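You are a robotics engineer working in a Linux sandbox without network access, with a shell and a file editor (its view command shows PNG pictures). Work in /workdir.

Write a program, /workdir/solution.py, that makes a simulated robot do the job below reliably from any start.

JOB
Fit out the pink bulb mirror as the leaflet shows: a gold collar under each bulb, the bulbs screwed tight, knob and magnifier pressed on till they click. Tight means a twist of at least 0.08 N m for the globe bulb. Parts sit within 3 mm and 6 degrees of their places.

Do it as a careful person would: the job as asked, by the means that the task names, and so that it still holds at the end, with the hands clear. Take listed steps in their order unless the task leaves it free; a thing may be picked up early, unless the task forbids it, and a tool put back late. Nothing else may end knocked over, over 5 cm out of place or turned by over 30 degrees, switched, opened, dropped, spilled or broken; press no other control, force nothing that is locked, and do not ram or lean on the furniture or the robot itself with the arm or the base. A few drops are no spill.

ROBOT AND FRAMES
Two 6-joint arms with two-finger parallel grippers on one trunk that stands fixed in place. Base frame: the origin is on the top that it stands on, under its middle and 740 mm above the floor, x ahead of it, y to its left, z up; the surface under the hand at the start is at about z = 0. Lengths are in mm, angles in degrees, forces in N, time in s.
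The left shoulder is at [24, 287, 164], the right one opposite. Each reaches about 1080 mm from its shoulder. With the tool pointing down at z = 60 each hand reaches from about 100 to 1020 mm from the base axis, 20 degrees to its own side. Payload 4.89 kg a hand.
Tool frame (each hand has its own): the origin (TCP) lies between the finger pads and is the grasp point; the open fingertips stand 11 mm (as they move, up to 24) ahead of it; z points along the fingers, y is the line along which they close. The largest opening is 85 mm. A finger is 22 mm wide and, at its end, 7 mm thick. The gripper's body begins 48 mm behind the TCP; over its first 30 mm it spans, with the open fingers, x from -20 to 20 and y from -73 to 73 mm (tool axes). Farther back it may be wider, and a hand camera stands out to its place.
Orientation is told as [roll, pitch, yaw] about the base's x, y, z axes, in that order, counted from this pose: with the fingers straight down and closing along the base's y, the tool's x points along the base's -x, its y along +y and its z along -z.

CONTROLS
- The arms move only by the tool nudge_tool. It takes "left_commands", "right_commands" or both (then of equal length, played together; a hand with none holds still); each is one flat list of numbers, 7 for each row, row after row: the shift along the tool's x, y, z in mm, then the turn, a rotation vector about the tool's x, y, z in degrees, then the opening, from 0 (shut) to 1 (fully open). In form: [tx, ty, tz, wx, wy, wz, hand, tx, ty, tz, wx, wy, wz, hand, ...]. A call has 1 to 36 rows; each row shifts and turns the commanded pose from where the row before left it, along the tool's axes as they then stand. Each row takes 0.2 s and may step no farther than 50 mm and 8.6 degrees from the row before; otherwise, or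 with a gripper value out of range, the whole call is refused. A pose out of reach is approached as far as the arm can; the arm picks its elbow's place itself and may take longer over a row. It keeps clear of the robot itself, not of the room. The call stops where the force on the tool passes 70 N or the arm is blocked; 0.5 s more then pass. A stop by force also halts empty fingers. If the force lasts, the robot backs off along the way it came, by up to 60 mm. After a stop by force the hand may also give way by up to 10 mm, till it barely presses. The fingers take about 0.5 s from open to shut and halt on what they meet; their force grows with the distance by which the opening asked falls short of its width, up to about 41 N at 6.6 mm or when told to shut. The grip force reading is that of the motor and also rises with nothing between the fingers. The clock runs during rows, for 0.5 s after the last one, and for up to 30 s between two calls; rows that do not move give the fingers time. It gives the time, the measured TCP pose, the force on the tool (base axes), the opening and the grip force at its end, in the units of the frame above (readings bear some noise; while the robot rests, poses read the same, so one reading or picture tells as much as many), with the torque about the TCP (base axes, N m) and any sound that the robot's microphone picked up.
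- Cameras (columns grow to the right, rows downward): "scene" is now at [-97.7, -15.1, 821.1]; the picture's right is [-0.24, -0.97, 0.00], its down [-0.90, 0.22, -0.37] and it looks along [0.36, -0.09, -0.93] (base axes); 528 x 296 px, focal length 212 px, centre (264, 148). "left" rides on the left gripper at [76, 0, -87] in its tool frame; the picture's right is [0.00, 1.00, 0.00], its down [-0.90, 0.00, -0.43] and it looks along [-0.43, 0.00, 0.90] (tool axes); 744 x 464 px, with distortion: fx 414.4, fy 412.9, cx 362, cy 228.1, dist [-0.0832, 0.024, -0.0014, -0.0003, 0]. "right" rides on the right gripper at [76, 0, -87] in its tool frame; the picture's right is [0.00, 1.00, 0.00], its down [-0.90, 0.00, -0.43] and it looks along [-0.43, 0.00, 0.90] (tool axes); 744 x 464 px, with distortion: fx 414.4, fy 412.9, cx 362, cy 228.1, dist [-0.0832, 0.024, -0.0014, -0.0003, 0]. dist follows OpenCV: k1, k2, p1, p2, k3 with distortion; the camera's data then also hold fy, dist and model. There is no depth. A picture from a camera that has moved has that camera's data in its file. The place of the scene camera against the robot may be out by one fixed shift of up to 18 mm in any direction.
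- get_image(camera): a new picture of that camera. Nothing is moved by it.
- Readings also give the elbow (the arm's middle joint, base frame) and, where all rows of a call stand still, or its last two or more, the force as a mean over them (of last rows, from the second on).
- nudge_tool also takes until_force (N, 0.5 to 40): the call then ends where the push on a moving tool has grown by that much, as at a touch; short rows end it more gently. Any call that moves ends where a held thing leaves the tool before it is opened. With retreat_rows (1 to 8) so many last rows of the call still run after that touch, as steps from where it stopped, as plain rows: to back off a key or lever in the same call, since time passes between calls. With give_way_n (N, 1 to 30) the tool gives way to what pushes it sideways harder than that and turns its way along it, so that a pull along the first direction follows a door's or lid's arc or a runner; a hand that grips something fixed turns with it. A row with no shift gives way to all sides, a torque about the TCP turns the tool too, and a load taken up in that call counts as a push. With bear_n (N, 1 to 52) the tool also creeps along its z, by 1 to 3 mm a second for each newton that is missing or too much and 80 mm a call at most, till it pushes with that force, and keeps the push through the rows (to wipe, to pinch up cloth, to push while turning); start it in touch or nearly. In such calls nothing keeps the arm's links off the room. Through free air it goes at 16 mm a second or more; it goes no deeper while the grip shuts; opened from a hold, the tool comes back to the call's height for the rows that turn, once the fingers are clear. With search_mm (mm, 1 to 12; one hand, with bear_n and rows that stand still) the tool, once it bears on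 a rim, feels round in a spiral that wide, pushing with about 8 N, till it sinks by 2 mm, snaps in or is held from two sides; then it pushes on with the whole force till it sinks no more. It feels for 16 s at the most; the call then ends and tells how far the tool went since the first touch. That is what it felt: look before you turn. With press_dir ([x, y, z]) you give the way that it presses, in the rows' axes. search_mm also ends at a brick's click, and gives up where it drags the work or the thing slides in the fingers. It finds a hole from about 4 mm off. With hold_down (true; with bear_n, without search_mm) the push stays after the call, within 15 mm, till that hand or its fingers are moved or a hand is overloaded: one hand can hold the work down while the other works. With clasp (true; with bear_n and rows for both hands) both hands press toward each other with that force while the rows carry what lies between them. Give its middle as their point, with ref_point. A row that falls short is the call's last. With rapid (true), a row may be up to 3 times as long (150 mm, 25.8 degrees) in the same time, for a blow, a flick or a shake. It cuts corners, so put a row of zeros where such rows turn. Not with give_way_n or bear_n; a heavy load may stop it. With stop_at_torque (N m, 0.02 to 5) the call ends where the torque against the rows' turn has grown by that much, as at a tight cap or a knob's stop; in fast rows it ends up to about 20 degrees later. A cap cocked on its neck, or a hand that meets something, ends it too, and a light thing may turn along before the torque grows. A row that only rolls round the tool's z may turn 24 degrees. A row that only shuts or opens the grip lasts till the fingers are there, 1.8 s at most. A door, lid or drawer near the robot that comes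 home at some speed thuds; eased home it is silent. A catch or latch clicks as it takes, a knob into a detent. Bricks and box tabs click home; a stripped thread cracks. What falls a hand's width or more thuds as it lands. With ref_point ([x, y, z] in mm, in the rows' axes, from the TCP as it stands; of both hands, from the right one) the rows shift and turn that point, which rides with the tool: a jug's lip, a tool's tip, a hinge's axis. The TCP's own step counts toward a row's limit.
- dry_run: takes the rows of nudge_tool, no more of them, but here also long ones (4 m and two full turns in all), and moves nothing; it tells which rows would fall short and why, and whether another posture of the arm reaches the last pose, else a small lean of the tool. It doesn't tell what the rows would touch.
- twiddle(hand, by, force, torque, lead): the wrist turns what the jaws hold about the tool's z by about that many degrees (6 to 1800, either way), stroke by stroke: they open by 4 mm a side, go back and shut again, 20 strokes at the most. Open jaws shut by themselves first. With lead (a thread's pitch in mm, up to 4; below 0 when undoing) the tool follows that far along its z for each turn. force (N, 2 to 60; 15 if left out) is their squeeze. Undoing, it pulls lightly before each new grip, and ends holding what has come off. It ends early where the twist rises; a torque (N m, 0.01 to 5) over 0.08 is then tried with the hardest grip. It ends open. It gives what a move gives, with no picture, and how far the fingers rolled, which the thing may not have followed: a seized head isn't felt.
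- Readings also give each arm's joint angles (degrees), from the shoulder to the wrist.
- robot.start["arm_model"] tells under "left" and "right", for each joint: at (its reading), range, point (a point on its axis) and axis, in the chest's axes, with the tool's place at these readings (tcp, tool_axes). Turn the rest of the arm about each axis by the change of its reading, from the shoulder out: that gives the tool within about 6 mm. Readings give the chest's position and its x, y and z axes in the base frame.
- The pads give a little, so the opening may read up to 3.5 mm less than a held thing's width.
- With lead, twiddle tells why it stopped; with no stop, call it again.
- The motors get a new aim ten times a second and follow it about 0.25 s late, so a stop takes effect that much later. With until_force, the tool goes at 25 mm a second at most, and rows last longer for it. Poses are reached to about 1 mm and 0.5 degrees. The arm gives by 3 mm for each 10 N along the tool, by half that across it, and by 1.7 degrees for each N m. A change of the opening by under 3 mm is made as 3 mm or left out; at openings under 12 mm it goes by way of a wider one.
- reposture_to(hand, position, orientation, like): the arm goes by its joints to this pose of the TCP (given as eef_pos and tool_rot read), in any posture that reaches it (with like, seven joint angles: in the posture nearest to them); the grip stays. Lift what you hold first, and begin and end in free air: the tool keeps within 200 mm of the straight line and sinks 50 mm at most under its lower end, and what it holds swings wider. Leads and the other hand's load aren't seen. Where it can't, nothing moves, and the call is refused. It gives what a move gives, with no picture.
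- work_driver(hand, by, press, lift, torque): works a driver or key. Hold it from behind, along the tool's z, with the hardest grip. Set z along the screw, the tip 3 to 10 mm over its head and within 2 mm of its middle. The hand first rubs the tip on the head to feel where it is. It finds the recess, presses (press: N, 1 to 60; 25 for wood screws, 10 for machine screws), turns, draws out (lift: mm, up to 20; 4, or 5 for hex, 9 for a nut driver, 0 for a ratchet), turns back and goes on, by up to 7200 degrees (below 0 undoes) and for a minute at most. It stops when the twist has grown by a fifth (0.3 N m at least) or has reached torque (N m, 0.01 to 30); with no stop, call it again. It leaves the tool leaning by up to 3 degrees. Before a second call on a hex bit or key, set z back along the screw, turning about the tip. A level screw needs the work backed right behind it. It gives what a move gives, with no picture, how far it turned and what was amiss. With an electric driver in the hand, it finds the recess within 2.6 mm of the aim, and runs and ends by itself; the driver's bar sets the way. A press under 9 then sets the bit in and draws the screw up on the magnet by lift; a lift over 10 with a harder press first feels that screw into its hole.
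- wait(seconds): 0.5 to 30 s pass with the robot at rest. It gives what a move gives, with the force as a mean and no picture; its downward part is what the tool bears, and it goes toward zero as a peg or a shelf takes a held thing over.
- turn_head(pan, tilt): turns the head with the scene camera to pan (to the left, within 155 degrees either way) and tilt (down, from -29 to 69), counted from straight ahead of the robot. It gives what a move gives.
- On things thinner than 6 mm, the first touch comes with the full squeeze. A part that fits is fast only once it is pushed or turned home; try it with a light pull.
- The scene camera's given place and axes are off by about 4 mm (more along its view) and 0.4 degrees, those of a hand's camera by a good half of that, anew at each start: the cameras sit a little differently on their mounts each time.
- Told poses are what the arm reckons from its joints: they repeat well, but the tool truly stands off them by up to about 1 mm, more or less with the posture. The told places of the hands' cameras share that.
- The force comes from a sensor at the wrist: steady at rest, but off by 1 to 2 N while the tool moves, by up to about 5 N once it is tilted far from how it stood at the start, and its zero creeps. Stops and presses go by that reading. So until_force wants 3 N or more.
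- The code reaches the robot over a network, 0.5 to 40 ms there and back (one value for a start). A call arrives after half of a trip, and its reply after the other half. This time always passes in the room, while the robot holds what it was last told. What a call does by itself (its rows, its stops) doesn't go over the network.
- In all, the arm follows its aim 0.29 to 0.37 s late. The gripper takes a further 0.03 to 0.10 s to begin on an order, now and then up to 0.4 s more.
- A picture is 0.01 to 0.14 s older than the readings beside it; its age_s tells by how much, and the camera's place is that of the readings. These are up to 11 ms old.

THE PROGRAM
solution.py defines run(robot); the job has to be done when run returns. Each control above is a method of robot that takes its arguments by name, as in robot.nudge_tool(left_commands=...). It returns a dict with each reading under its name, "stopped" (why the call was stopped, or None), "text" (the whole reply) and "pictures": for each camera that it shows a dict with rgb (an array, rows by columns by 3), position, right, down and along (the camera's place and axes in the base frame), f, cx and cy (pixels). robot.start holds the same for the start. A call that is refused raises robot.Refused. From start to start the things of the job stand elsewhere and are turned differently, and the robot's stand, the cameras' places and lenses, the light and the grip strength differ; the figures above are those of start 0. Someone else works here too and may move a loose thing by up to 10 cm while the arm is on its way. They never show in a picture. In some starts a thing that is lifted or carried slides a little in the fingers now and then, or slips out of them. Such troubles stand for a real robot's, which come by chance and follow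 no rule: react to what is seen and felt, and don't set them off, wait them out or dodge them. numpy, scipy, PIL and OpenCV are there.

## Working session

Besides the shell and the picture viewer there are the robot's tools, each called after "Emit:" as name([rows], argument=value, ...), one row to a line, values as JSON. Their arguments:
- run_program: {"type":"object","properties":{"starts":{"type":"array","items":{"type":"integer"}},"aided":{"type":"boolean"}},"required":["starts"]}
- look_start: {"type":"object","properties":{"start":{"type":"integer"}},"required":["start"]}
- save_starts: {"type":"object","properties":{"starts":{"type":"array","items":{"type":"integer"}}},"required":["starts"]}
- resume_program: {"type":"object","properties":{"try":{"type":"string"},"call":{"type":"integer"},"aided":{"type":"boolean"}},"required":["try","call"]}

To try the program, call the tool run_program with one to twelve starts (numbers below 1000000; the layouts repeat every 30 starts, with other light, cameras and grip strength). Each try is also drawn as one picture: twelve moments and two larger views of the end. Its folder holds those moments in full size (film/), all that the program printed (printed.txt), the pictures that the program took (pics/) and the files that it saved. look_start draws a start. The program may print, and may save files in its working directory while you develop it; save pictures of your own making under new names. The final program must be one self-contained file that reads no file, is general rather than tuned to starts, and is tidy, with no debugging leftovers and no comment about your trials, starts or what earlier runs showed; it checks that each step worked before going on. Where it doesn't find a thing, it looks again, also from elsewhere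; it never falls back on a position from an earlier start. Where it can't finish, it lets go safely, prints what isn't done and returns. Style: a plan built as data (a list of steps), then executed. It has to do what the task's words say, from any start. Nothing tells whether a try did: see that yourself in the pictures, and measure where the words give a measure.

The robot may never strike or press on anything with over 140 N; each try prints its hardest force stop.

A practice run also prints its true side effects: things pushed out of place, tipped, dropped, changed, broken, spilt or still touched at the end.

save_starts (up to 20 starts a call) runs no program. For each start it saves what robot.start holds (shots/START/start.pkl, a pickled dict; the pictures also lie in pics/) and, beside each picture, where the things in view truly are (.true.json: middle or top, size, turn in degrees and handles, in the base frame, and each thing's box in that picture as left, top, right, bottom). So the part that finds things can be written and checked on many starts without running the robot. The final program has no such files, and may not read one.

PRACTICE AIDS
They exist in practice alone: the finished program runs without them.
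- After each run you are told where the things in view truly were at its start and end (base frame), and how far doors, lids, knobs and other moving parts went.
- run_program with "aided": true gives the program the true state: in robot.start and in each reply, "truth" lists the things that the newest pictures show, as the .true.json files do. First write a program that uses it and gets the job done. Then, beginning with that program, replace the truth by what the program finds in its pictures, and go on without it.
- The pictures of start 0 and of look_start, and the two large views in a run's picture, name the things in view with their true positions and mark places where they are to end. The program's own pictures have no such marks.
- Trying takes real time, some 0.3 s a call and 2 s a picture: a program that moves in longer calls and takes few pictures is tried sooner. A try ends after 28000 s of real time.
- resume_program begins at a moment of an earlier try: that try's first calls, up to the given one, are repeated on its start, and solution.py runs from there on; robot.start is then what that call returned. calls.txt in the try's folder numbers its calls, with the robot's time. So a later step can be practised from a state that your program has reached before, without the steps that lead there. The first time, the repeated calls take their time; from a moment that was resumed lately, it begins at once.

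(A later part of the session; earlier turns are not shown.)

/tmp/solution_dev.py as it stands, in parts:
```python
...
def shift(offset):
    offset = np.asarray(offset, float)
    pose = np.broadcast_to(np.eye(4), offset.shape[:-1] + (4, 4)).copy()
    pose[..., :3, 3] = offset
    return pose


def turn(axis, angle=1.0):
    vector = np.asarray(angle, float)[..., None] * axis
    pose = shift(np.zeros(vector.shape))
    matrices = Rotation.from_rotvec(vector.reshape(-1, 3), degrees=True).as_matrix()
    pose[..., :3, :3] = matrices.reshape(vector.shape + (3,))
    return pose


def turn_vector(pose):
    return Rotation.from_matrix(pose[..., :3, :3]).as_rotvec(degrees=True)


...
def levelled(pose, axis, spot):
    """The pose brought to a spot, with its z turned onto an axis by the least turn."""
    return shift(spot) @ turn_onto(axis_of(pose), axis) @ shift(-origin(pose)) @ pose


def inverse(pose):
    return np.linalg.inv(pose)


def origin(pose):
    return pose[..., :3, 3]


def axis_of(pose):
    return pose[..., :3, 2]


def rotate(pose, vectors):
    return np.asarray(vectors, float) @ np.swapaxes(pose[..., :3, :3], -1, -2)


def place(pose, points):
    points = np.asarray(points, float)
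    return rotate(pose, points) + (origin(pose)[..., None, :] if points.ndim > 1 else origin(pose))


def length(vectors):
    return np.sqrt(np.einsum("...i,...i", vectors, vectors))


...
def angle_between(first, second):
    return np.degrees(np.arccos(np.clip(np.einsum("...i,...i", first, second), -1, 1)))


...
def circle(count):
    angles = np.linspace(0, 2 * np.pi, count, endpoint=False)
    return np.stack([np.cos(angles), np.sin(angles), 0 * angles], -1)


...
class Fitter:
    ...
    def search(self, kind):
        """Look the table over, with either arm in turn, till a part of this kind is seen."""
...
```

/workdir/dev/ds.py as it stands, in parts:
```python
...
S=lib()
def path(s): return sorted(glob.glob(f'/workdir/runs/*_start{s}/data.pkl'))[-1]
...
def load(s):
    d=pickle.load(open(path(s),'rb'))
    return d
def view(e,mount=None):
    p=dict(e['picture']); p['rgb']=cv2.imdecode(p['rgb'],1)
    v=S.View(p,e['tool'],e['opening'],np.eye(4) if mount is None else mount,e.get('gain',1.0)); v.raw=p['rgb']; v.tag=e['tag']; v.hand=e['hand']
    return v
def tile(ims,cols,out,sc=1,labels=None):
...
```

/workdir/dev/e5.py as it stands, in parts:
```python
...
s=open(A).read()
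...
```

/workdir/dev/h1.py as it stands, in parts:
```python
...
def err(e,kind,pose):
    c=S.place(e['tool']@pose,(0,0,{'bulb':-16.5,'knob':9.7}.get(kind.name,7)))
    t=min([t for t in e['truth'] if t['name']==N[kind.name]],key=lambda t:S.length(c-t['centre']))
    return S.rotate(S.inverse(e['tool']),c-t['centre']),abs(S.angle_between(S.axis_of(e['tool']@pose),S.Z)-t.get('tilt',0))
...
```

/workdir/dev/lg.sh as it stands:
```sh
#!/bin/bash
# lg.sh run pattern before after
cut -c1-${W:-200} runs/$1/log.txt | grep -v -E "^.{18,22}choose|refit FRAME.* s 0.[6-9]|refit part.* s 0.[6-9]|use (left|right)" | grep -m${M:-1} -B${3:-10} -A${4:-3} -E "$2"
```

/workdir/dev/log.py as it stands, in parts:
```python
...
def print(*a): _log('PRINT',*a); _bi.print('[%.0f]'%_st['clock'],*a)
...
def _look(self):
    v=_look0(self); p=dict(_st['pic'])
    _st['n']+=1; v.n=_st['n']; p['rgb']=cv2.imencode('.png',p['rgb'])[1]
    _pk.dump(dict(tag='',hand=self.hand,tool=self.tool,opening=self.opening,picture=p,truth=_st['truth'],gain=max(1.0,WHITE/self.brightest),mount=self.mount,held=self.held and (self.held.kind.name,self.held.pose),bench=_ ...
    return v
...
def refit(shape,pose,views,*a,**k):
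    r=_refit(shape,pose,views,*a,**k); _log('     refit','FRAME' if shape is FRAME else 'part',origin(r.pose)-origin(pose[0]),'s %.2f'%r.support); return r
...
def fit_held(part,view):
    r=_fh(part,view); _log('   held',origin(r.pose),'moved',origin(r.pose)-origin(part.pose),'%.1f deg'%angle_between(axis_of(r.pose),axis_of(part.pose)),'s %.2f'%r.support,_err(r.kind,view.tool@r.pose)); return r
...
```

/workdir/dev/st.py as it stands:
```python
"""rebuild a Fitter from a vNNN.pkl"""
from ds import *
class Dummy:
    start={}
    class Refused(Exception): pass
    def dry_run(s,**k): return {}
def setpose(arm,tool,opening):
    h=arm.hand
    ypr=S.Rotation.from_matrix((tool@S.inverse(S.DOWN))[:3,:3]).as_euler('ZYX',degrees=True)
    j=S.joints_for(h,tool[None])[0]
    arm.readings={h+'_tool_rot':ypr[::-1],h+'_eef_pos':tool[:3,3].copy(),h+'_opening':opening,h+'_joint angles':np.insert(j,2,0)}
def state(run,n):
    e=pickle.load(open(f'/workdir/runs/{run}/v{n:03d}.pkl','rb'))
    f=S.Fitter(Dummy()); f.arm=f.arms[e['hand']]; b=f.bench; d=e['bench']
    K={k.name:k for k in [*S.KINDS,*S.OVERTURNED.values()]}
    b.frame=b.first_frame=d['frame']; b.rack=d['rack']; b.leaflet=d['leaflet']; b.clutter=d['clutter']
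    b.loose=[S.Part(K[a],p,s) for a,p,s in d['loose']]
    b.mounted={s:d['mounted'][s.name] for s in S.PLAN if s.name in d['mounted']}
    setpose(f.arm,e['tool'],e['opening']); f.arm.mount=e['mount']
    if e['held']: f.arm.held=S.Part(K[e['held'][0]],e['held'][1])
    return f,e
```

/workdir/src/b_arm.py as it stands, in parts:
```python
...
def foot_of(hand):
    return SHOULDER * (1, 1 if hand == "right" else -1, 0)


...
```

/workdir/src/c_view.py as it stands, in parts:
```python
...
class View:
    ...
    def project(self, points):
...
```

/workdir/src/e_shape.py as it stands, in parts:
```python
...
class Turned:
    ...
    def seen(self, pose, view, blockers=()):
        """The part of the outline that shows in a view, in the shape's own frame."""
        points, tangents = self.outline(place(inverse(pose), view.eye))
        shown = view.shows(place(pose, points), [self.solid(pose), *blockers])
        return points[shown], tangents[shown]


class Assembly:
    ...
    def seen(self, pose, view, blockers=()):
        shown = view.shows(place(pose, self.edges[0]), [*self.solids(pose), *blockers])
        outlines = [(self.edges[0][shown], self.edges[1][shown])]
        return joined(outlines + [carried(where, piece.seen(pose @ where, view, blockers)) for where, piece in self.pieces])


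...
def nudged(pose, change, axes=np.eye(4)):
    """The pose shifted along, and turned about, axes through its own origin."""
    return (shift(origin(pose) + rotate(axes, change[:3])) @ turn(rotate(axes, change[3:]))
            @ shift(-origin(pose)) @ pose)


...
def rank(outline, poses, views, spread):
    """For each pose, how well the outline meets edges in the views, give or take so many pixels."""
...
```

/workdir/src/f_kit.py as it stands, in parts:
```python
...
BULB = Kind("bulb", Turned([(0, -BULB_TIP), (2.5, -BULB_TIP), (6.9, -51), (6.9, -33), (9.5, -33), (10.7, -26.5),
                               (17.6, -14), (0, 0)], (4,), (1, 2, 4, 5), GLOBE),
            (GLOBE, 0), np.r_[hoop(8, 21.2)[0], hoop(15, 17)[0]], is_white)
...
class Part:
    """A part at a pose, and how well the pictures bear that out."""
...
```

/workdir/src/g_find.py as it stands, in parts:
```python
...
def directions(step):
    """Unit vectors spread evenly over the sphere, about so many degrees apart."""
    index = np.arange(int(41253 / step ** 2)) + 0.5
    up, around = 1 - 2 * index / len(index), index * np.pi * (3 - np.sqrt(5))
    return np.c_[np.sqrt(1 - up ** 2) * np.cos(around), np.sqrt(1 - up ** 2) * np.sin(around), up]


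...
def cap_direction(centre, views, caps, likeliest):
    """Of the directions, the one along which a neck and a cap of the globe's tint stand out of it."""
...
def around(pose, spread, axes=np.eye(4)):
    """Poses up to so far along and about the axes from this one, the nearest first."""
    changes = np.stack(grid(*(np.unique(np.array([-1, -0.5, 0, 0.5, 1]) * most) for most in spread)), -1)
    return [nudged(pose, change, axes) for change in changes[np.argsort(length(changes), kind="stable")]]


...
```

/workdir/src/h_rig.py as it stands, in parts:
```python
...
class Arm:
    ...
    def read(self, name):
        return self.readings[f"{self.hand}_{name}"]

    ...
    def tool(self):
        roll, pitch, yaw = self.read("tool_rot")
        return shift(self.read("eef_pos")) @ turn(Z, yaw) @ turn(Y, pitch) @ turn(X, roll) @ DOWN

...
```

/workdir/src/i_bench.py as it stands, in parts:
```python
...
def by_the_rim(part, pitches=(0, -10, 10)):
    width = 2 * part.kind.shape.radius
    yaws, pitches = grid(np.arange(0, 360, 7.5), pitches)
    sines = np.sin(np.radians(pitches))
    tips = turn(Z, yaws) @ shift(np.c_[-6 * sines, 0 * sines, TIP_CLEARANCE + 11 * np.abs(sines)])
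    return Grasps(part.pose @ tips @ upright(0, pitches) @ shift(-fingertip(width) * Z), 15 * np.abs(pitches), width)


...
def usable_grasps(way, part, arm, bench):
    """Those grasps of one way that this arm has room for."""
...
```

View /workdir/view/a.png

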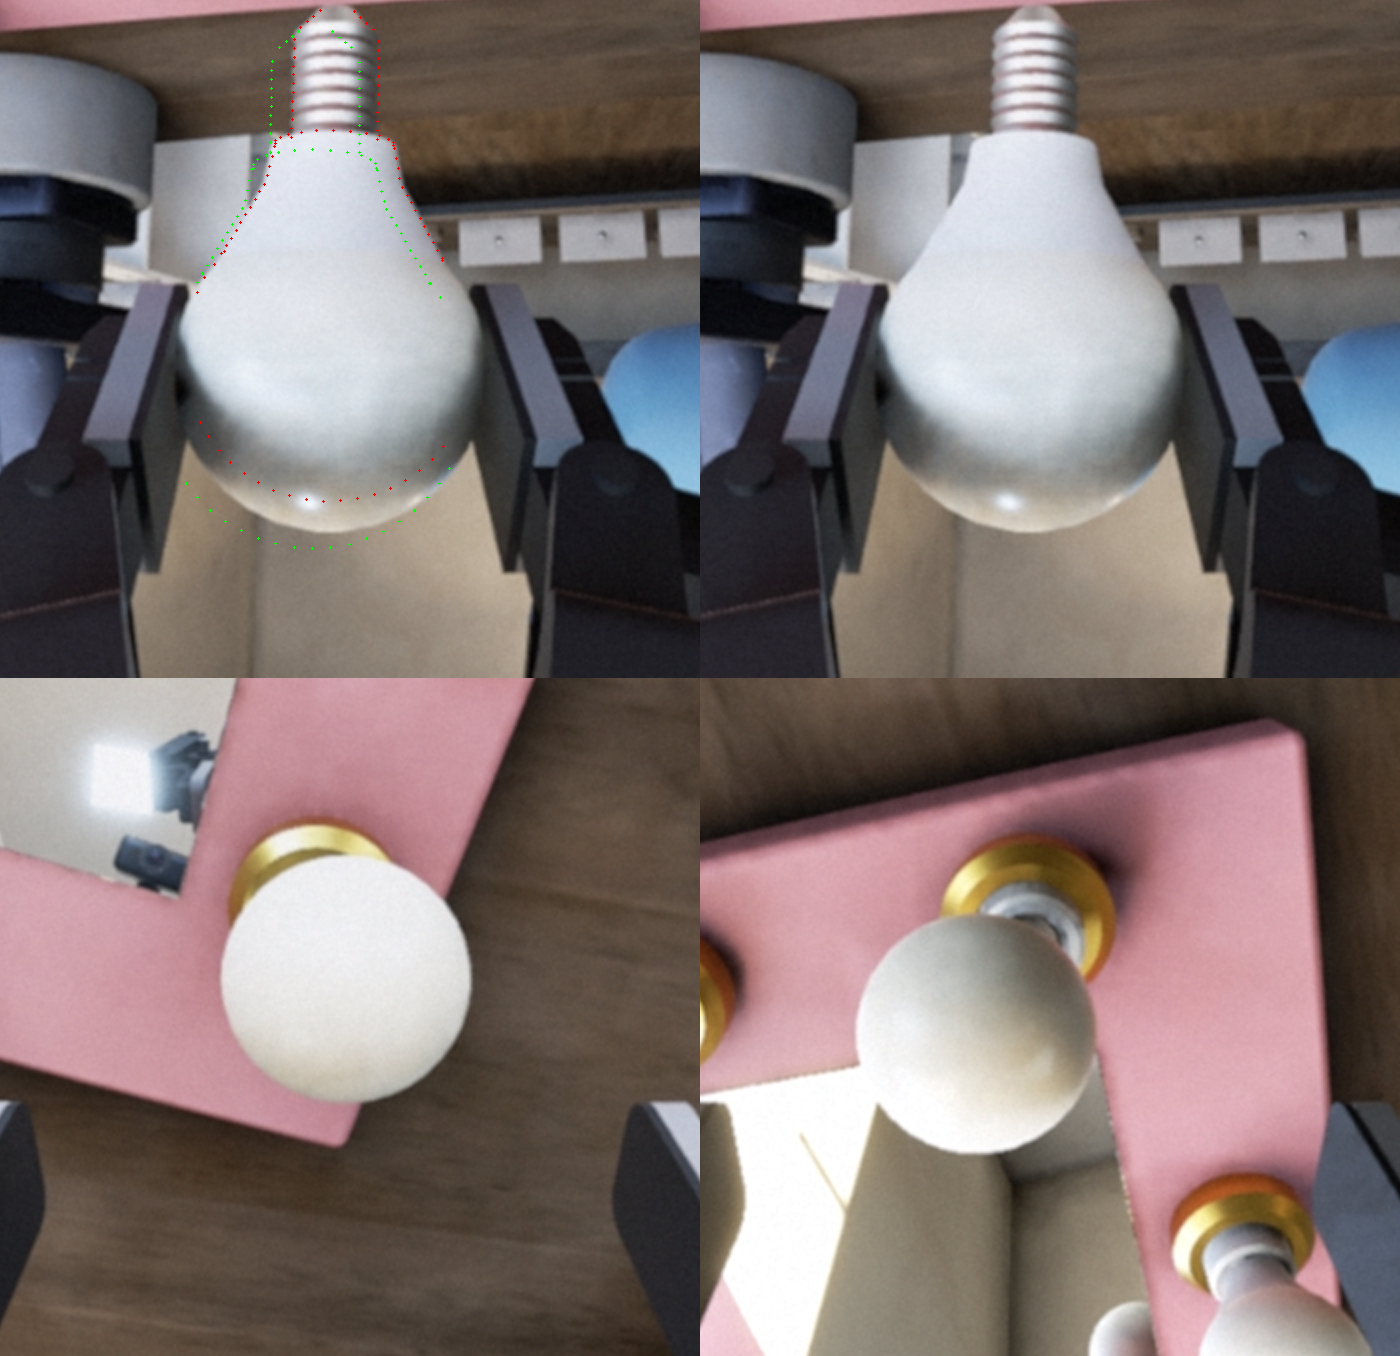

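```bash
cd /workdir/dev && cat h1.py; cat > h2.py <<'P'
import re,glob,numpy as np
np.set_printoptions(precision=1,suppress=True)
rows=[]
for fn in sorted(glob.glob('/workdir/runs/0[23]*/log.txt')):
    r=fn.split('/')[-2]
    if r[:3] in('023','024','025','026'): continue
    cur=None
    for l in open(fn):
        m=re.search(r'set_on (\w+)',l)
        if m: cur=m.group(1)
        m=re.search(r'p(\d+)\]\s+held \[(.*?)\] moved \[(.*?)\] (\S+) deg s (\S+) err \[(.*?)\] tilt (\d+)/(\S+)',l)
        if m:
            f=lambda s:np.array(s.split(),float)
            rows.append((r,int(m.group(1)),cur,f(m.group(2)),f(m.group(3)),float(m.group(4)),float(m.group(5)),f(m.group(6)),m.group(7),m.group(8)))
for k in('collar','knob','magnifier','bulb'):
    rs=[x for x in rows if x[2]==k]; e=np.array([np.linalg.norm(x[7]) for x in rs]); s=np.array([x[6] for x in rs]); mv=np.array([np.linalg.norm(x[4]) for x in rs])
    print(k,len(rs),'err pct',np.percentile(e,[50,90,99,100]),'sup',np.percentile(s*100,[0,1,10,50]),'moved',np.percentile(mv,[50,90,99,100]))
    for x in rs:
        if np.linalg.norm(x[7])>3.6 or x[6]<0.62 or np.linalg.norm(x[4])>6: print('   ',*x)
P
python3 h2.py
```

```text
from st import *
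import os
N={'collar':'bulb collar','knob':'dimmer knob','magnifier':'round magnifier','bulb':'globe bulb'}
def held_pics(pat='01[78]*'):
    cache='/tmp/held_%s.pkl'%pat.replace('*','')
    if os.path.exists(cache): return pickle.load(open(cache,'rb'))
    out=[]
    for p in sorted(glob.glob(f'/workdir/runs/{pat}/v*.pkl')):
        e=pickle.load(open(p,'rb'))
        if e['held']: e['name']=p[14:-4]; out.append(e)
    pickle.dump(out,open(cache,'wb')); return out
def err(e,kind,pose):
    c=S.place(e['tool']@pose,(0,0,{'bulb':-16.5,'knob':9.7}.get(kind.name,7)))
    t=min([t for t in e['truth'] if t['name']==N[kind.name]],key=lambda t:S.length(c-t['centre']))
    return S.rotate(S.inverse(e['tool']),c-t['centre']),abs(S.angle_between(S.axis_of(e['tool']@pose),S.Z)-t.get('tilt',0))
K={k.name:k for k in S.KINDS}
if __name__=='__main__':
  rows={}
  for e in held_pics(sys.argv[2] if len(sys.argv)>2 else '01[78]*'):
    k=K[e['held'][0]]
    if k.name not in sys.argv[1]: continue
    v=view(e,e['mount']); h=S.fit_held(S.Part(k,e['held'][1]),v)
    d,a=err(e,k,h.pose); d0,a0=err(e,k,e['held'][1])
    rows.setdefault(k.name,[]).append([*d,a,h.support,*d0,a0])
    if S.length(d)>2.5 or a>4 or h.support<0.55 or S.length(d0)>3.5: print(e['name'],k.name,'err',d.round(1),'%.0f'%a,'s %.2f'%h.support,'prior err',d0.round(1),'%.0f'%a0)
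  for k,r in rows.items(): r=np.array(r); print(k,len(r),'median',np.median(r,0),'\n   std',r.std(0))
collar 301 err pct [1.2 1.9 2.4 2.6] sup [63. 64. 72. 80.] moved [1.  1.6 2.5 4.3]
knob 58 err pct [1.1 1.7 2.2 2.3] sup [65.  67.8 73.7 81. ] moved [0.9 1.5 2.1 2.2]
magnifier 58 err pct [1.2 2.  2.3 2.3] sup [68.  68.6 80.  87. ] moved [0.8 1.6 3.5 5.4]
bulb 331 err pct [ 1.4 13.4 34.9 39.3] sup [ 8.   8.3 40.  75. ] moved [1.5 2.6 5.8 9.5]
    020_start28 90 bulb [ 1.2  1.6 10.8] [0.7 0.7 1.3] 4.3 0.27 [-7.1 -2.3 -2.1] 5 28
    020_start28 91 bulb [ 0.7  1.5 10.4] [0.1 0.5 0.9] 1.7 0.29 [-11.5  -3.7  -4.2] 2 42
    020_start28 95 bulb [ 1.1 -0.   9.8] [ 1.5  0.2 -0.2] 3.5 0.37 [-2.7  9.8 -1.9] 3 29
    020_start28 96 bulb [1.1 0.1 9.8] [ 1.5  0.2 -0.2] 3.7 0.4 [-2.4  8.6 -1.7] 4 31
    020_start28 100 bulb [ 2.3  0.2 10. ] [ 1.6  0.7 -0.5] 40.1 0.59 [6.4 3.4 2.6] 41 29
    020_start28 108 bulb [-5.1 -0.1  9.2] [-5.4  0.5 -0.6] 6.3 0.36 [15.3  4.3 -4.7] 6 44
    020_start28 109 bulb [-4.6 -0.   8.4] [-4.9  0.5 -1.3] 20.5 0.53 [10.2  4.9 -4.3] 20 48
    020_start28 113 bulb [-5.1  0.3  4.6] [-5.4 -0.  -5. ] 34.9 0.38 [ 6.3  4.8 -6.9] 36 25
    020_start28 114 bulb [ 1.  1. 10.] [0.7 0.6 0.4] 0.8 0.1 [  3.1  -5.  -17.9] 0 26
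    020_start28 118 bulb [-0.5 -0.9  8.7] [-0.  -1.4 -1.7] 1.1 0.34 [  0.5 -12.3  -5.3] 1 47
    020_start28 119 bulb [-0.8 -1.3  8.1] [-0.3 -1.8 -2.3] 2.2 0.35 [  1.9 -12.2  -5.2] 2 50
    020_start28 123 bulb [ 1.3 -0.8  8.6] [ 1.1 -1.1 -1.4] 2.4 0.5 [ -0.3 -11.2  -5.2] 3 46
    020_start28 124 bulb [ 1.  -0.9  8.8] [ 0.8 -1.3 -1.3] 4.8 0.54 [ -0.5 -13.2  -5.1] 5 49
    020_start28 128 bulb [ 0.2 -0.9 10.4] [ 0.7 -1.6 -0.1] 4.2 0.46 [  1.  -11.9  -4.5] 4 45
    020_start28 129 bulb [-0.  -0.7  8.5] [ 0.6 -1.4 -2. ] 5.0 0.5 [  0.1 -13.8  -5.6] 5 48
    020_start28 133 bulb [-1.  -0.6 11.1] [-1.   0.   0.2] 5.1 0.35 [  2.  -12.9  -4.2] 5 43
    020_start28 134 bulb [-1.  -0.8  9.2] [-1.  -0.1 -1.6] 2.2 0.31 [  1.4 -12.5  -4.9] 2 48
    020_start28 138 bulb [ 1.1 -0.7  8.4] [ 0.7 -0.9 -1.5] 4.4 0.35 [ -6.9 -11.4  -5.4] 5 47
    020_start28 139 bulb [ 0.6 -0.9  8. ] [ 0.2 -1.1 -1.8] 1.0 0.38 [ -8.7 -11.5  -6.6] 1 52
    020_start28 143 bulb [ 0.6 -0.7  6.7] [ 0.5 -0.2 -3. ] 3.7 0.46 [ -5.5 -10.5  -5.5] 3 48
    020_start28 144 bulb [ 0.3 -0.7  6.2] [ 0.2 -0.3 -3.5] 5.1 0.54 [ -6.2 -10.9  -5.3] 5 50
    020_start28 148 bulb [-0.2  0.  10. ] [-0.   0.2  0.3] 0.3 0.08 [ -3.7   4.4 -35.5] 0 21
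    020_start28 149 bulb [-0.4 -0.1  9.7] [-0.3  0.1 -0.1] 2.8 0.1 [ -4.5   3.6 -35.8] 3 20
    020_start34 98 bulb [-1.8  0.7 16.1] [-1.4  0.9 -0.8] 2.6 0.63 [-10.7   4.6  -4.7] 3 45
    020_start34 99 bulb [-1.6  0.4 15.3] [ 0.2 -0.4 -0.8] 1.8 0.08 [-10.5  -0.7 -30.4] 2 57
    020_start34 100 bulb [-2.   0.5 15.8] [-0.2 -0.2 -0.3] 0.8 0.09 [-10.5  -1.4 -30.5] 1 58
    020_start34 104 bulb [0.1 0.7 9.4] [ 0.1  0.8 -0.4] 4.7 0.54 [-0.  11.  -7.2] 5 56
    020_start34 105 bulb [-0.5  0.6  9.3] [-0.4  0.6 -0.5] 1.6 0.54 [ 0.2 13.2 -7.3] 2 59
    020_start34 111 bulb [-0.3  1.  10.9] [-0.3  0.7  0.3] 1.8 0.15 [-1.4 -0.1 38.9] 2 0
    020_start34 112 bulb [-0.5  0.7 10.5] [-0.5  0.4 -0.1] 2.1 0.14 [ 0.3  0.2 39.3] 2 0
    020_start34 123 bulb [1.2 0.  8.7] [ 1.  -0.3 -1.2] 3.9 0.47 [-2.  11.7 -6. ] 4 54
    020_start34 124 bulb [1.  0.4 8.8] [ 0.7  0.  -1.1] 3.0 0.43 [-4.  12.  -7.4] 3 58
    020_start34 140 bulb [ 0.6  1.4 11.9] [ 0.3  1.2 -4. ] 7.1 0.57 [-10.5  -6.1  -4.7] 7 46
    020_start34 141 bulb [ 0.2  0.8 10.7] [-0.4 -0.6 -1.2] 5.6 0.65 [ -5.9 -13.   -5.6] 6 51
    020_start34 142 bulb [0.9 0.1 8.9] [ 0.7 -0.7 -1.8] 1.4 0.38 [ -4.6  14.5 -11.4] 1 72
    020_start34 143 bulb [ 1.2 -0.   9.2] [ 1.  -0.9 -1.5] 0.4 0.37 [ -4.6  15.2 -11.5] 1 73
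    020_start34 144 bulb [ 0.9 -0.1  9.1] [ 0.7 -1.  -1.6] 1.4 0.4 [ -4.5  15.  -11.2] 1 73
    020_start34 145 bulb [ 0.9 -0.1  8.8] [ 0.7 -0.9 -1.9] 0.9 0.4 [ -4.4  15.1 -10.9] 1 73
    020_start38 75 bulb [0.7 0.7 5.8] [ 0.7  0.3 -4.7] 7.4 0.38 [-9.7  6.6 -3.6] 6 40
    020_start38 76 bulb [-0.3  0.  10.1] [-0.3 -0.4 -0.4] 2.8 0.36 [-14.8   8.5 -13.5] 2 41
    020_start38 77 bulb [-0.6  0.1 10.3] [-0.6 -0.3 -0.1] 2.9 0.34 [-15.3   7.4 -14.3] 3 40
    020_start38 78 bulb [-0.  -0.  10.1] [-0.  -0.4 -0.3] 2.8 0.36 [-14.8   8.2 -14.3] 3 40
    020_start38 88 bulb [ 0.4 -0.6  9.8] [ 0.3  0.  -0.5] 2.4 0.11 [ -3.9  -5.1 -21.5] 1 26
    020_start38 89 bulb [ 0.3 -0.8 10.4] [ 0.2 -0.2  0.1] 2.1 0.1 [ -4.1  -4.8 -22. ] 3 26
    020_start38 90 bulb [ 0.2 -0.2 10.7] [0.2 0.5 0.4] 2.4 0.12 [ -5.1  -4.2 -22.4] 2 25
    020_start38 91 bulb [ 0.5 -1.   9.6] [ 0.4 -0.3 -0.7] 1.3 0.11 [ -4.6  -4.7 -21.7] 1 25
    020_start38 95 bulb [ 0.2  0.2 17.3] [-0.4  0.3  0.3] 1.0 0.08 [  9.2  -2.9 -25.5] 1 37
    020_start38 96 bulb [ 0.5  0.  17.4] [-0.1  0.1  0.5] 1.5 0.08 [  9.4  -3.6 -25.3] 1 39
    020_start38 100 bulb [-0.8 -0.4 10.7] [-0.8 -0.4  0.1] 0.6 0.13 [  3.3 -14.8  -9.1] 2 55
    020_start38 101 bulb [ 0.5  0.1 10.5] [ 0.5 -0.  -0. ] 3.6 0.11 [  2.  -18.1 -20.5] 4 56
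    021_start42 62 bulb [-0.6  1.   9.5] [ 0.1 -0.3  0.3] 5.5 0.6 [0.2 1.2 0.6] 5 2
    022_start52 75 bulb [ 1.1 -1.3 11.5] [ 1.4 -0.6  1.3] 2.2 0.61 [1.8 0.7 0.5] 2 2
    022_start52 81 bulb [-2.8  0.2  5. ] [-3.7  0.6 -4.9] 3.2 0.78 [ 1.6 -1.2  0.5] 3 3
    027_start75 66 bulb [-0.1  0.5 10.4] [-0.2  0.6  0. ] 0.2 0.61 [ 0.  -0.4  0.6] 0 0
    027_start81 84 bulb [ 1.6 -1.3 10.5] [ 1.4 -2.3 -0.1] 1.4 0.6 [-0.3  1.  -0.5] 1 1
    034_start205 60 bulb [ 0.1 -0.2 11. ] [-0.6 -0.8  0.6] 2.0 0.49 [ 0.2 -0.1  0.2] 2 2
    034_start205 61 bulb [ 0.1 -0.2 11. ] [-0.6 -0.8  0.6] 2.1 0.49 [ 0.2 -0.2  0.3] 2 2
    034_start205 89 bulb [ 1.3 -0.1  9.8] [ 1.1 -0.   0. ] 1.4 0.41 [-1.6 -0.1 -2.3] 2 1
    034_start205 90 bulb [-2.2 -1.3 11.4] [-2.5 -1.2  1.7] 0.5 0.59 [ 3.1 -0.  -0.5] 0 1
    034_start286 72 bulb [-1.   2.  19.6] [-0.5  2.4  9.2] 5.1 0.66 [-7.2  0.2 -3.1] 5 1
```

```bash
cd /workdir/dev && cat > c7.py <<'P'
from h1 import *
def draw(v,shape,pose,col,im,sc):
    o=shape.seen(pose,v); px=v.project(S.place(pose,o[0]))
    for p in px: cv2.circle(im,tuple(((p+0.5)*sc).round().astype(int)),1,col,-1)
ims=[];L=[]
for run,n in (('034_start205',60),('034_start205',89),('034_start205',90),('027_start81',84),('027_start75',66),('021_start42',62)):
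    f,e=state(run,n); v=view(e,e['mount']); sc=2
    im=cv2.resize(v.raw,None,fx=sc,fy=sc,interpolation=cv2.INTER_CUBIC)
    h=S.fit_held(f.arm.held,v); draw(v,S.BULB.shape,v.tool@h.pose,(255,0,0),im,sc)
    ims.append(im[200:830,480:980]); L.append('%s %d %.2f'%(run,n,h.support))
tile(ims,3,'/workdir/view/a.png',1,L)
P
python3 c7.py
```

```text
(no output)
```

View /workdir/view/a.png

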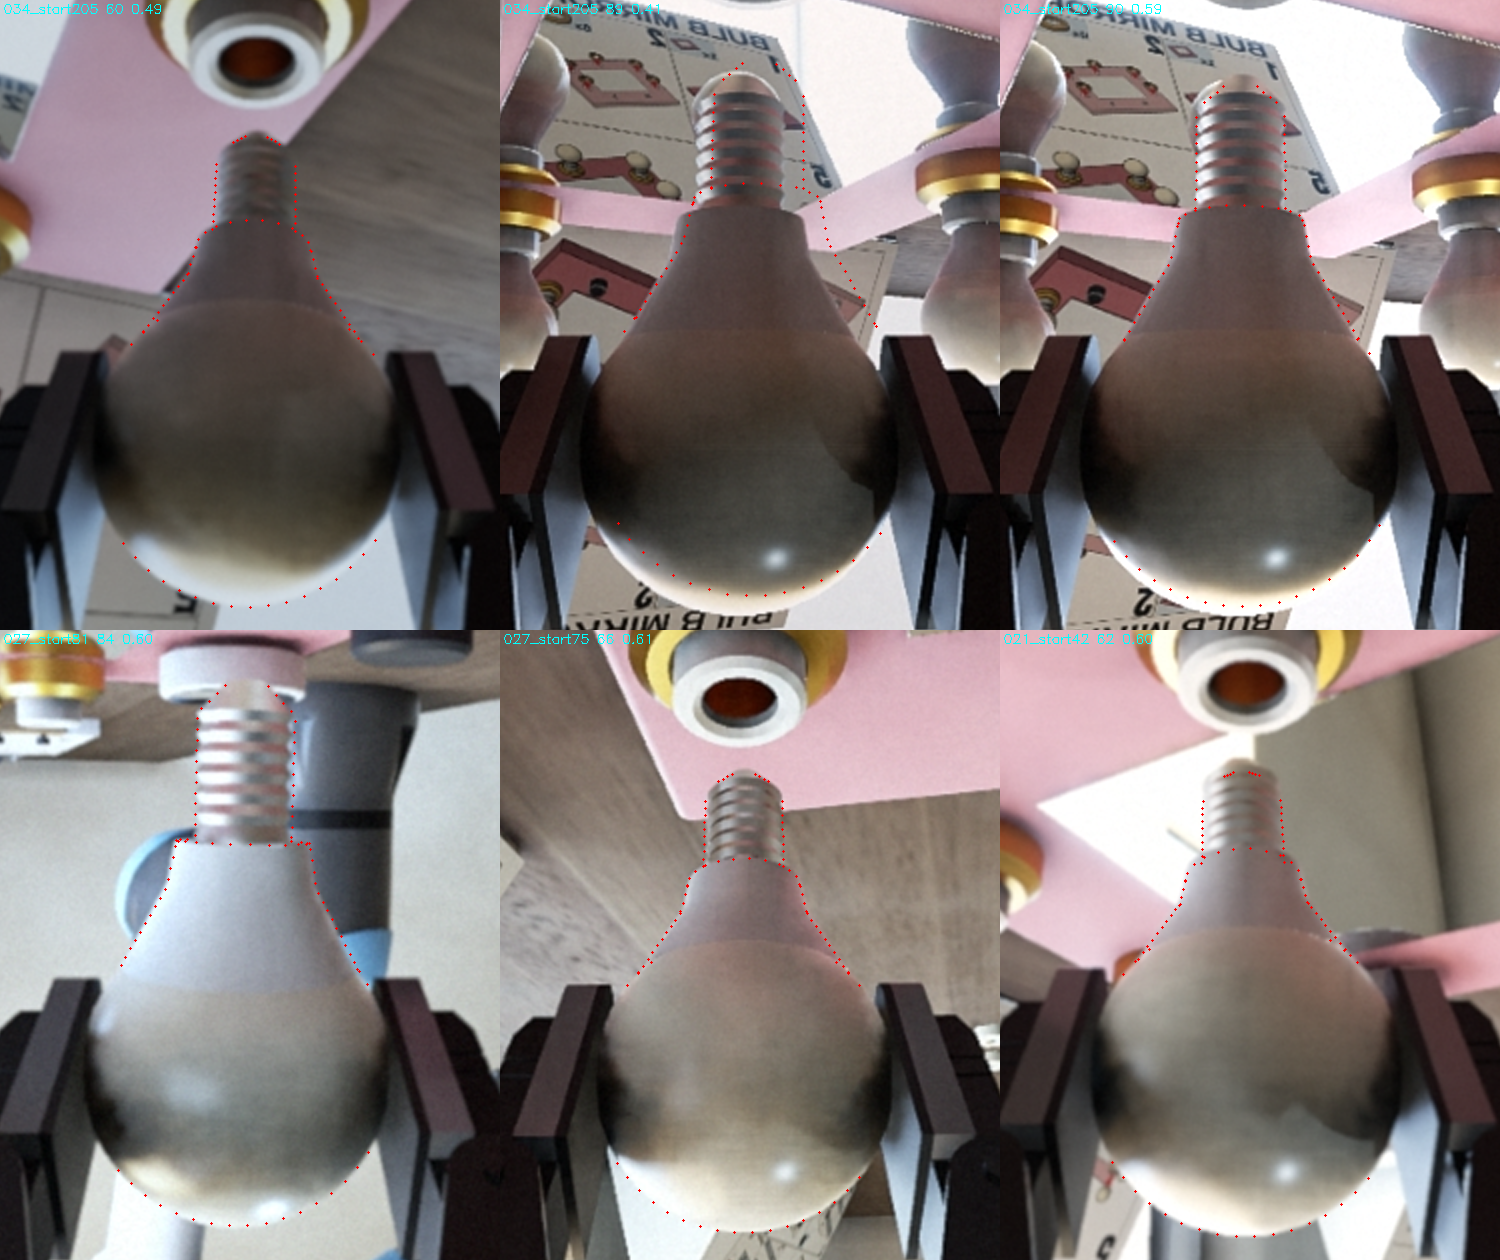

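```bash
cd /workdir/dev && cat > h3.py <<'P'
from h1 import *
import time,multiprocessing as mp
def data():
    if os.path.exists('/tmp/hb.pkl'): return pickle.load(open('/tmp/hb.pkl','rb'))
    out=[]
    import re
    for fn in sorted(glob.glob('/workdir/runs/0*/log.txt')):
        r=fn.split('/')[-2]
        if int(r[:3])<19 or r[:3] in('020','023','024','025','026'): continue
        for n in re.findall(r'p(\d+)\]\s+held ',open(fn).read()):
            e=pickle.load(open(fn[:-7]+'v%03d.pkl'%int(n),'rb'))
            if e['held'] and e['held'][0]=='bulb': e['name']=r+'/'+n; e.pop('bench'); out.append(e)
    pickle.dump(out,open('/tmp/hb.pkl','wb')); return out
def old(part,view): return S.fit_held(part,view)
SC=np.random.default_rng(0).normal(0,1,(4000,6))
def nud(pose,ch,axes):
    return S.shift(S.origin(pose)+S.rotate(axes,ch[...,:3]))@S.turn(S.rotate(axes,ch[...,3:]))@S.shift(-S.origin(pose))@pose
def dense(part,view,sig=(4,1.5,4,3,8,3),keep=12,first=True):
    guess=view.tool@part.pose
    outline=part.kind.shape.seen(guess,view)
    poses=guess[None]
    for spread,share in((5,1),(3,.3),(1,.12)):
        ch=SC[:len(SC)//len(poses)]*sig*share
        poses=np.concatenate([nud(p,ch,view.tool) for p in poses])
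        d=S.inverse(guess)@poses
        sc=S.rank(outline,poses,[view],spread)/len(outline[0])-0.015*S.length(S.origin(d))-0.005*S.length(S.turn_vector(d))
        poses=poses[np.argsort(-sc)[:40]]
    r=S.refit(part.kind.shape,[guess,*poses[:keep]],[view],(2,1.5,2,4,4,4),axes=view.tool)
    return S.Part(part.kind,S.inverse(view.tool)@r.pose,r.support)
M={'old':old,'dense':dense}
def job(a):
    i,name,slip=a; e=D[i]; v=view(e,e['mount']); rng=np.random.default_rng(i)
    pose=e['held'][1]
    if slip:
        ang=rng.uniform(0,6.28); pose=S.nudged(pose,np.array([slip*np.cos(ang),0,slip*np.sin(ang),0,rng.uniform(-1,1)*2*slip,0]))
    t=time.process_time(); h=M[name](S.Part(S.BULB,pose),v); t=time.process_time()-t
    d,a=err(e,S.BULB,h.pose)
    return S.length(d),a,h.support,t
D=data()
def report(names,slips,step=1):
  with mp.Pool(2) as p:
    for slip in slips:
      for name in names:
        idx=list(range(0,len(D),step)); r=np.array(p.map(job,[(i,name,slip) for i in idx]))
        bad=(r[:,0]>3.5)|(r[:,1]>5); ok=r[:,2]>=0.55
        print(name,'slip',slip,'n',len(r),'accepted-bad',(bad&ok).sum(),'rejected',(~ok).sum(),'err50/90/99',np.percentile(r[ok,0],[50,90,99]),'t %.2f'%r[:,3].mean(),[(D[idx[i]]['name'],*r[i,:3].round(2).tolist()) for i in np.nonzero(bad|~ok)[0][:6]],flush=True)
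if __name__=='__main__': report(sys.argv[1].split(','),eval(sys.argv[2]),int(sys.argv[3]))
P
OMP_NUM_THREADS=1 timeout 570 python3 h3.py old,dense 0,5 1
```

```text
old slip 0 n 277 accepted-bad 2 rejected 3 err50/90/99 [1.33 2.14 2.96] t 0.44 [('027_start90/60', 2.06, 5.12, 0.65), ('034_start205/60', 0.3, 0.12, 0.49), ('034_start205/61', 0.38, 0.06, 0.49), ('034_start205/89', 2.8, 0.54, 0.41), ('034_start286/72', 7.8, 4.19, 0.66)]
dense slip 0 n 277 accepted-bad 0 rejected 3 err50/90/99 [1.35 2.11 2.72] t 0.65 [('021_start45/95', 6.94, 22.49, 0.35), ('034_start205/60', 0.38, 0.4, 0.49), ('034_start205/61', 0.41, 0.21, 0.48)]
old slip 5 n 277 accepted-bad 23 rejected 18 err50/90/99 [1.44 2.51 6.33] t 0.79 [('019_start18/66', 3.91, 0.89, 0.69), ('019_start20/66', 4.05, 2.81, 0.7), ('019_start21/76', 2.2, 0.5, 0.43), ('019_start21/88', 2.06, 2.35, 0.54), ('019_start24/54', 5.35, 8.76, 0.58), ('019_start24/84', 3.63, 0.79, 0.43)]
dense slip 5 n 277 accepted-bad 10 rejected 3 err50/90/99 [1.36 2.22 3.81] t 0.72 [('019_start18/66', 4.41, 1.32, 0.68), ('019_start24/54', 4.39, 8.25, 0.64), ('021_start42/86', 0.66, 5.48, 0.67), ('021_start45/95', 8.09, 24.56, 0.36), ('022_start45/78', 3.07, 5.46, 0.72), ('022_start48/65', 1.83, 8.21, 0.56)]
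```

```bash
cd /workdir/dev && grep -h "held \[" ../runs/0{17,18,19,21,22,27,34}*/log.txt | awk '{for(i=1;i<=NF;i++) if($i=="deg") print $(i-1)}' | sort -n | tail -15 | tr '\n' ' '; echo; W=200 ./lg.sh 021_start45 "p95.*held" 14 3 2>/dev/null || (cd ..; W=200 dev/lg.sh 021_start45 "p95.*held" 14 3)
```

```text
6.0 6.1 6.3 6.6 6.6 7.2 7.4 9.5 14.6 20.1 20.5 22.8 31.9 34.8 42.7 
[ 423  943.3 p83]    nudge_tool right {'until_force': 10} [400.5, -41.4, 137.1] F [0.2, 0.2, 0.3] op 61.2  
[ 424  947.7 p83]    nudge_tool right {'until_force': 5} [400.5, -41.4, 101.4] F [0.0, 0.1, 0.9] op 61.2  
[ 425 1022.5 p83]    twiddle right {'by': 1500, 'force': 15, 'torque': 0.2, 'lead': 2.8} [398.2, -41.7, 95.3] F [0.3, 0.8, 0.5] op 64.4 the twist at the wrist rose to the torque asked fo {'fingers rol
[ 430 1027.3 p84] confirm bulb 4 v84 87.5
[ 430 1027.3 p84]  -> confirm  h 86.4 err [2.3 0.9 1.9] tilt 0/0 cpu 0.1
[ 430 1027.3 p84] survey
[ 452 1057.5 p91]  -> survey  (bulb@[ 148. -281.   21.]/0.86 bulb@[ 748. -150.   23.]/0.44 magnifier@[440. 558.  12.]/0.47) rack [ 357.1 -219.4    0. ] leaflet [517.3 -32.8   0. ] cpu 15.9
[ 452 1057.5 p91] inspect bulb@[ 148. -281.   21.]/0.86
[ 458 1082.5 p93]  -> inspect bulb@[ 147. -281.   22.]/0.77 err [0.9 0.7 1.2] tilt 76/72 cpu 1.1
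[ 458 1082.5 p93] take bulb@[ 147. -281.   22.]/0.77 (by_the_globe 7 4)
[ 463 1093.1 p94]    nudge_tool right {'until_force': 10} [153.6, -278.0, 59.9] F [-0.3, 5.1, 2.5] op 59.1  
[ 464 1097.2 p94]    nudge_tool right {'until_force': 5} [154.7, -279.2, 29.6] F [0.0, 4.8, 2.9] op 59.1  
[ 466 1100.3 p94]  -> take  op 44.4 axis [-5.8 -0.  -8.1] cpu 0.6
[ 466 1100.3 p94] set_on bulb 5
[ 469 1106.2 p95]    held [ 2.4 -1.2  5.1] moved [ 2.3 -2.1 -5. ] 31.9 deg s 0.75 err [ 2.  -1.3  1.4] tilt 32/31
[ 469 1106.2 p95] lay_down
[ 472 1117.1 p95]    nudge_tool right {'until_force': 5} [129.9, -249.8, 36.0] F [-3.5, 1.9, 3.7] op 43.2 stopped in row 12 (right hand): the force on the t 
[ 475 1121.0 p95] inspect bulb@[ 127. -255.   36.]/1.00
```

```bash
cd /workdir/dev && rm /tmp/hb.pkl && sed -i "s/if int(r\[:3\])<19 or r\[:3\] in('020','023','024','025','026')/if int(r[:3])<17 or r[:3] in('020','023','024','026')/" h3.py && cat > h4.py <<'P'
import h3
from h3 import *
def narrowed(shape,guess,view,sig=(4,1.5,4,4,6,4),N=2000,keep=8):
    outline=shape.seen(guess,view); poses=guess[None]
    if len(outline[0])<20: return poses
    for spread,share in((5,1),(3,.3),(1,.12)):
        ch=SC[:N//len(poses)]*sig*share
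        poses=nud(poses[:,None],ch,view.tool).reshape(-1,4,4)
        d=S.inverse(guess)@poses
        sc=S.rank(outline,poses,[view],spread)/len(outline[0])-0.015*S.length(S.origin(d))-0.005*S.length(S.turn_vector(d))
        poses=poses[np.argsort(-sc)[:40]]
    return poses[:keep]
SL=(2,1.5,2,4,4,4)
def capstarts(guess,view):
    caps,likeliest=S.directions(3),-S.axis_of(guess); caps=caps[S.angle_between(caps,likeliest)<45]
    return [S.levelled(s,-S.cap_direction(S.origin(s),[view],caps,likeliest),S.origin(s)) for s in S.around(guess,(12,0,10,0,0,0),view.tool)]
def both(part,view):
    guess=view.tool@part.pose; sh=part.kind.shape
    rough=S.refit(sh,[guess,*narrowed(sh,guess,view),*capstarts(guess,view)],[view],SL,axes=view.tool)
    r=S.refit(sh,[guess,rough.pose,*narrowed(sh,rough.pose,view)],[view],SL,axes=view.tool)
    return S.Part(part.kind,S.inverse(view.tool)@r.pose,r.support)
def one(part,view):
    guess=view.tool@part.pose; sh=part.kind.shape
    r=S.refit(sh,[guess,*narrowed(sh,guess,view,keep=12),*capstarts(guess,view)],[view],SL,axes=view.tool)
    return S.Part(part.kind,S.inverse(view.tool)@r.pose,r.support)
h3.M.update(both=both,one=one)
if __name__=='__main__': report(sys.argv[1].split(','),eval(sys.argv[2]),int(sys.argv[3]))
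P
OMP_NUM_THREADS=1 timeout 3000 python3 h4.py old,one,both 0,5 1
```

```text
old slip 0 n 416 accepted-bad 2 rejected 3 err50/90/99 [1.3  2.04 2.75] t 0.42 [('027_start90/60', 2.06, 5.12, 0.65), ('034_start205/60', 0.3, 0.12, 0.49), ('034_start205/61', 0.38, 0.06, 0.49), ('034_start205/89', 2.8, 0.54, 0.41), ('034_start286/72', 7.8, 4.19, 0.66)]
one slip 0 n 416 accepted-bad 1 rejected 2 err50/90/99 [1.31 2.02 2.72] t 0.76 [('034_start205/60', 0.38, 0.4, 0.49), ('034_start205/61', 0.45, 0.22, 0.5), ('034_start205/90', 3.74, 1.15, 0.63)]
both slip 0 n 416 accepted-bad 1 rejected 2 err50/90/99 [1.31 2.04 2.78] t 1.24 [('034_start205/60', 0.38, 0.4, 0.49), ('034_start205/61', 0.41, 0.21, 0.48), ('034_start205/90', 3.93, 2.62, 0.65)]
Still running in the background as job /tmp/bash_jobs.1000/66f3b87e2b1a (pid 9903).
```

```bash
cat /tmp/bash_jobs.1000/66f3b87e2b1a/stdout | tail -3 | cut -c1-400; cd /workdir; W=200 dev/lg.sh 034_start240 "PRINT collar 5" 8 22; grep choose runs/034_start240/log.txt | tail -3
```

```text
both slip 0 n 416 accepted-bad 1 rejected 2 err50/90/99 [1.31 2.04 2.78] t 1.24 [('034_start205/60', 0.38, 0.4, 0.49), ('034_start205/61', 0.41, 0.21, 0.48), ('034_start205/90', 3.93, 2.62, 0.65)]
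old slip 5 n 416 accepted-bad 40 rejected 20 err50/90/99 [1.41 2.83 7.24] t 0.87 [('017_start1/66', 1.85, 4.69, 0.52), ('017_start12/69', 4.4, 3.64, 0.73), ('017_start2/54', 4.74, 1.22, 0.72), ('017_start2/60', 2.86, 4.06, 0.44), ('017_start3/54', 3.84, 2.47, 0.59), ('017_start3/72', 2.94, 0.58, 0.48)]
one slip 5 n 416 accepted-bad 10 rejected 4 err50/90/99 [1.37 2.22 3.74] t 0.95 [('018_start11/77', 7.2, 3.64, 0.71), ('018_start6/66', 2.42, 6.25, 0.67), ('019_start18/60', 1.13, 7.08, 0.61), ('019_start27/54', 1.58, 0.89, 0.54), ('021_start34/86', 1.42, 8.47, 0.7), ('021_start47/54', 4.54, 2.4, 0.73)]
[ 142  252.8 p32]    nudge_tool left {'until_force': 5} [235.3, -144.1, 52.3] F [0.2, -0.6, 1.6] op 42.4 stopped in row 18 (left hand): the force on the to 
[ 148  259.0 p33] confirm collar 4 v33 30.5
[ 148  259.0 p33]  -> confirm  h 27.9 err [ 1.5 -0.5 -0.1] tilt 0/0 cpu 0.1
[ 152  277.6 p33] calibrate
[ 170  301.6 p39]  -> calibrate  [-0.2  1.4 -4.3] [-0.1  0.3  0.1] cpu 2.6
[ 170  301.6 p39] inspect collar@[134. 314.   8.]/0.76
[ 176  311.8 p41]  -> inspect collar@[134. 315.   8.]/0.85 err [ 0.9  1.4 -0.1] tilt 0/0 cpu 0.9
[ 176  311.8 p41] take collar@[134. 315.   8.]/0.85 (by_the_rim_aslant 4 1.5)
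[ 180  316.9 p42] PRINT collar 5: the collar isn't seen where it was
[ 180  316.9 p42] back_off
[ 183  321.0 p42] inspect collar@[134. 315.   8.]/0.85
[ 189  328.3 p44]  -> inspect  GONE cpu 0.9
[ 189  328.3 p44] inspect collar@[ 65. 307.   8.]/0.80
[ 195  336.1 p46]  -> inspect collar@[ 65. 307.   8.]/0.84 err [ 1.7  1.2 -0.1] tilt 0/0 cpu 1.1
[ 195  336.1 p46] PRINT collar 5: no collar is found that there is room to take
[ 195  336.1 p46] back_off
[ 198  340.8 p46] inspect collar@[ 65. 307.   8.]/0.84
[ 204  347.6 p48]  -> inspect collar@[ 65. 307.   8.]/0.84 err [ 1.6  1.2 -0.1] tilt 0/0 cpu 0.8
[ 204  347.6 p48] PRINT collar 5: no collar is found that there is room to take
[ 204  347.6 p48] back_off
[ 207  352.2 p48] inspect collar@[ 65. 307.   8.]/0.84
[ 213  358.6 p50]  -> inspect collar@[ 65. 307.   8.]/0.85 err [ 1.8  1.4 -0.1] tilt 0/0 cpu 0.8
[ 213  358.6 p50] PRINT collar 5: no collar is found that there is room to take
[ 213  358.6 p50] back_off
[ 216  363.2 p50] inspect collar@[ 65. 307.   8.]/0.85
[ 222  370.0 p52]  -> inspect collar@[ 65. 307.   8.]/0.83 err [ 1.6  1.2 -0.1] tilt 0/0 cpu 0.7
[ 222  370.0 p52] PRINT collar 5: no collar is found that there is room to take
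[ 222  370.0 p52] back_off
[ 225  374.5 p52] inspect collar@[ 65. 307.   8.]/0.83
[ 231  380.9 p54]  -> inspect collar@[ 65. 307.   8.]/0.83 err [ 1.8  1.4 -0.1] tilt 0/0 cpu 1.0
[ 231  380.9 p54] PRINT collar 5: no collar is found that there is room to take
[ 240  392.5 p56]  -> choose (collar@[ 65. 307.   8.]/0.84 None None)  cpu 0.4
[ 243  397.1 p56]  -> choose (collar@[ 65. 307.   8.]/0.84 None None)  cpu 0.4
[ 249  403.5 p58]  -> choose (collar@[ 65. 307.   8.]/0.84 None None)  cpu 0.3
```

```bash
kill -- -$(cat /tmp/bash_jobs.1000/66f3b87e2b1a/pid); cd /workdir/dev && cat > m1.py <<'P'
from st import *
from functools import partial
f,e=state('034_start240',46); b=f.bench; b.loose=[]; b.mounted={}; b.frame=S.shift((330,0,0))@S.turn(S.Z,-90)
def steep(part): return S.by_the_rim(part,(-32,32,-42,42,-52,52))
ways=S.FLAT_WAYS+[(steep,4,1.5),(steep,2.5,0.5)]
for kind in (S.COLLAR,S.MAGNIFIER,S.KNOB):
    print(kind.name)
    for r in (100,106,112,118,124,132,140,150,165,180):
        row=''
        for ang in range(-140,61,20):
            p=S.foot_of('left')+r*np.array([np.cos(np.radians(ang)),np.sin(np.radians(ang)),0])
            part=S.Part(kind,S.shift(p)); c=' . '
            for i,w in enumerate(ways):
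                hs=[h for h in('left','right') if len(S.usable_grasps(w,part,f.arms[h],b).tools)]
                if hs: c=' %d%s'%(i,hs[0][0]); break
            row+=c
        print('%4d'%r,row)
P
OMP_NUM_THREADS=1 timeout 570 python3 m1.py
```

```text
collar
 100  .  .  .  .  .  .  .  .  .  .  . 
 106  3l 3l 3l 3l 3l 3l 3l 3l 3l 3l 3l
 112  3l 3l 3l 3l 3l 3l 3l 3l 3l 3l 3l
 118  2r 2r 2r 2r 2r 2r 2r 2r 3l 3l 3l
 124  2r 2r 2r 2r 2r 2r 2r 2r 3l 3l 3l
 132  2r 2r 2r 2r 2r 2r 2r 2r 3l 3l 3l
 140  0r 0r 0r 0r 0r 0r 0r 2l 2l 2l 2l
 150  0r 0r 0r 0r 0r 0r 0r 0r 2l 2l 2l
 165  0r 0r 0r 0r 0r 0r 0r 0r 2l 2l 2l
 180  0r 0r 0r 0r 0r 0r 0r 0r 1r 2l 2l
magnifier
 100  .  .  .  .  .  .  .  .  .  .  . 
 106  4l 3l 4l 4l 3l 4l 4l 3l 4l 4l 3l
 112  3l 2r 3l 3l 2r 3l 3l 3l 3l 3l 3l
 118  2r 2r 2r 2r 2r 2r 2r 2r 3l 3l 3l
 124  2r 2r 2r 2r 2r 2r 2r 2r 3l 3l 3l
 132  2r 2r 2r 2r 2r 2r 2r 2r 3l 3l 3l
 140  0r 0r 0r 0r 0r 0r 0r 2l 2l 2l 2l
 150  0r 0r 0r 0r 0r 0r 0r 0r 2l 2l 2l
 165  0r 0r 0r 0r 0r 0r 0r 0r 2l 2l 2l
 180  0r 0r 0r 0r 0r 0r 0r 0r 1r 2l 2l
knob
 100  .  .  .  .  .  .  .  .  .  .  . 
 106  3l 3l 3l 3l 3l 3l 3l 3l 3l 3l 3l
 112  3l 3l 3l 3l 3l 3l 3l 3l 3l 3l 3l
 118  2r 2r 2r 2r 2r 2r 2r 2r 3l 3l 3l
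 124  2r 2r 2r 2r 2r 2r 2r 2r 3l 3l 3l
 132  2r 2r 2r 2r 2r 2r 2r 2r 3l 3l 3l
 140  0r 0r 0r 0r 0r 0r 0r 2l 2l 2l 2l
 150  0r 0r 0r 0r 0r 0r 0r 0r 2l 2l 2l
 165  0r 0r 0r 0r 0r 0r 0r 0r 2l 2l 2l
 180  0r 0r 0r 0r 0r 0r 0r 0r 0r 2l 2l
```

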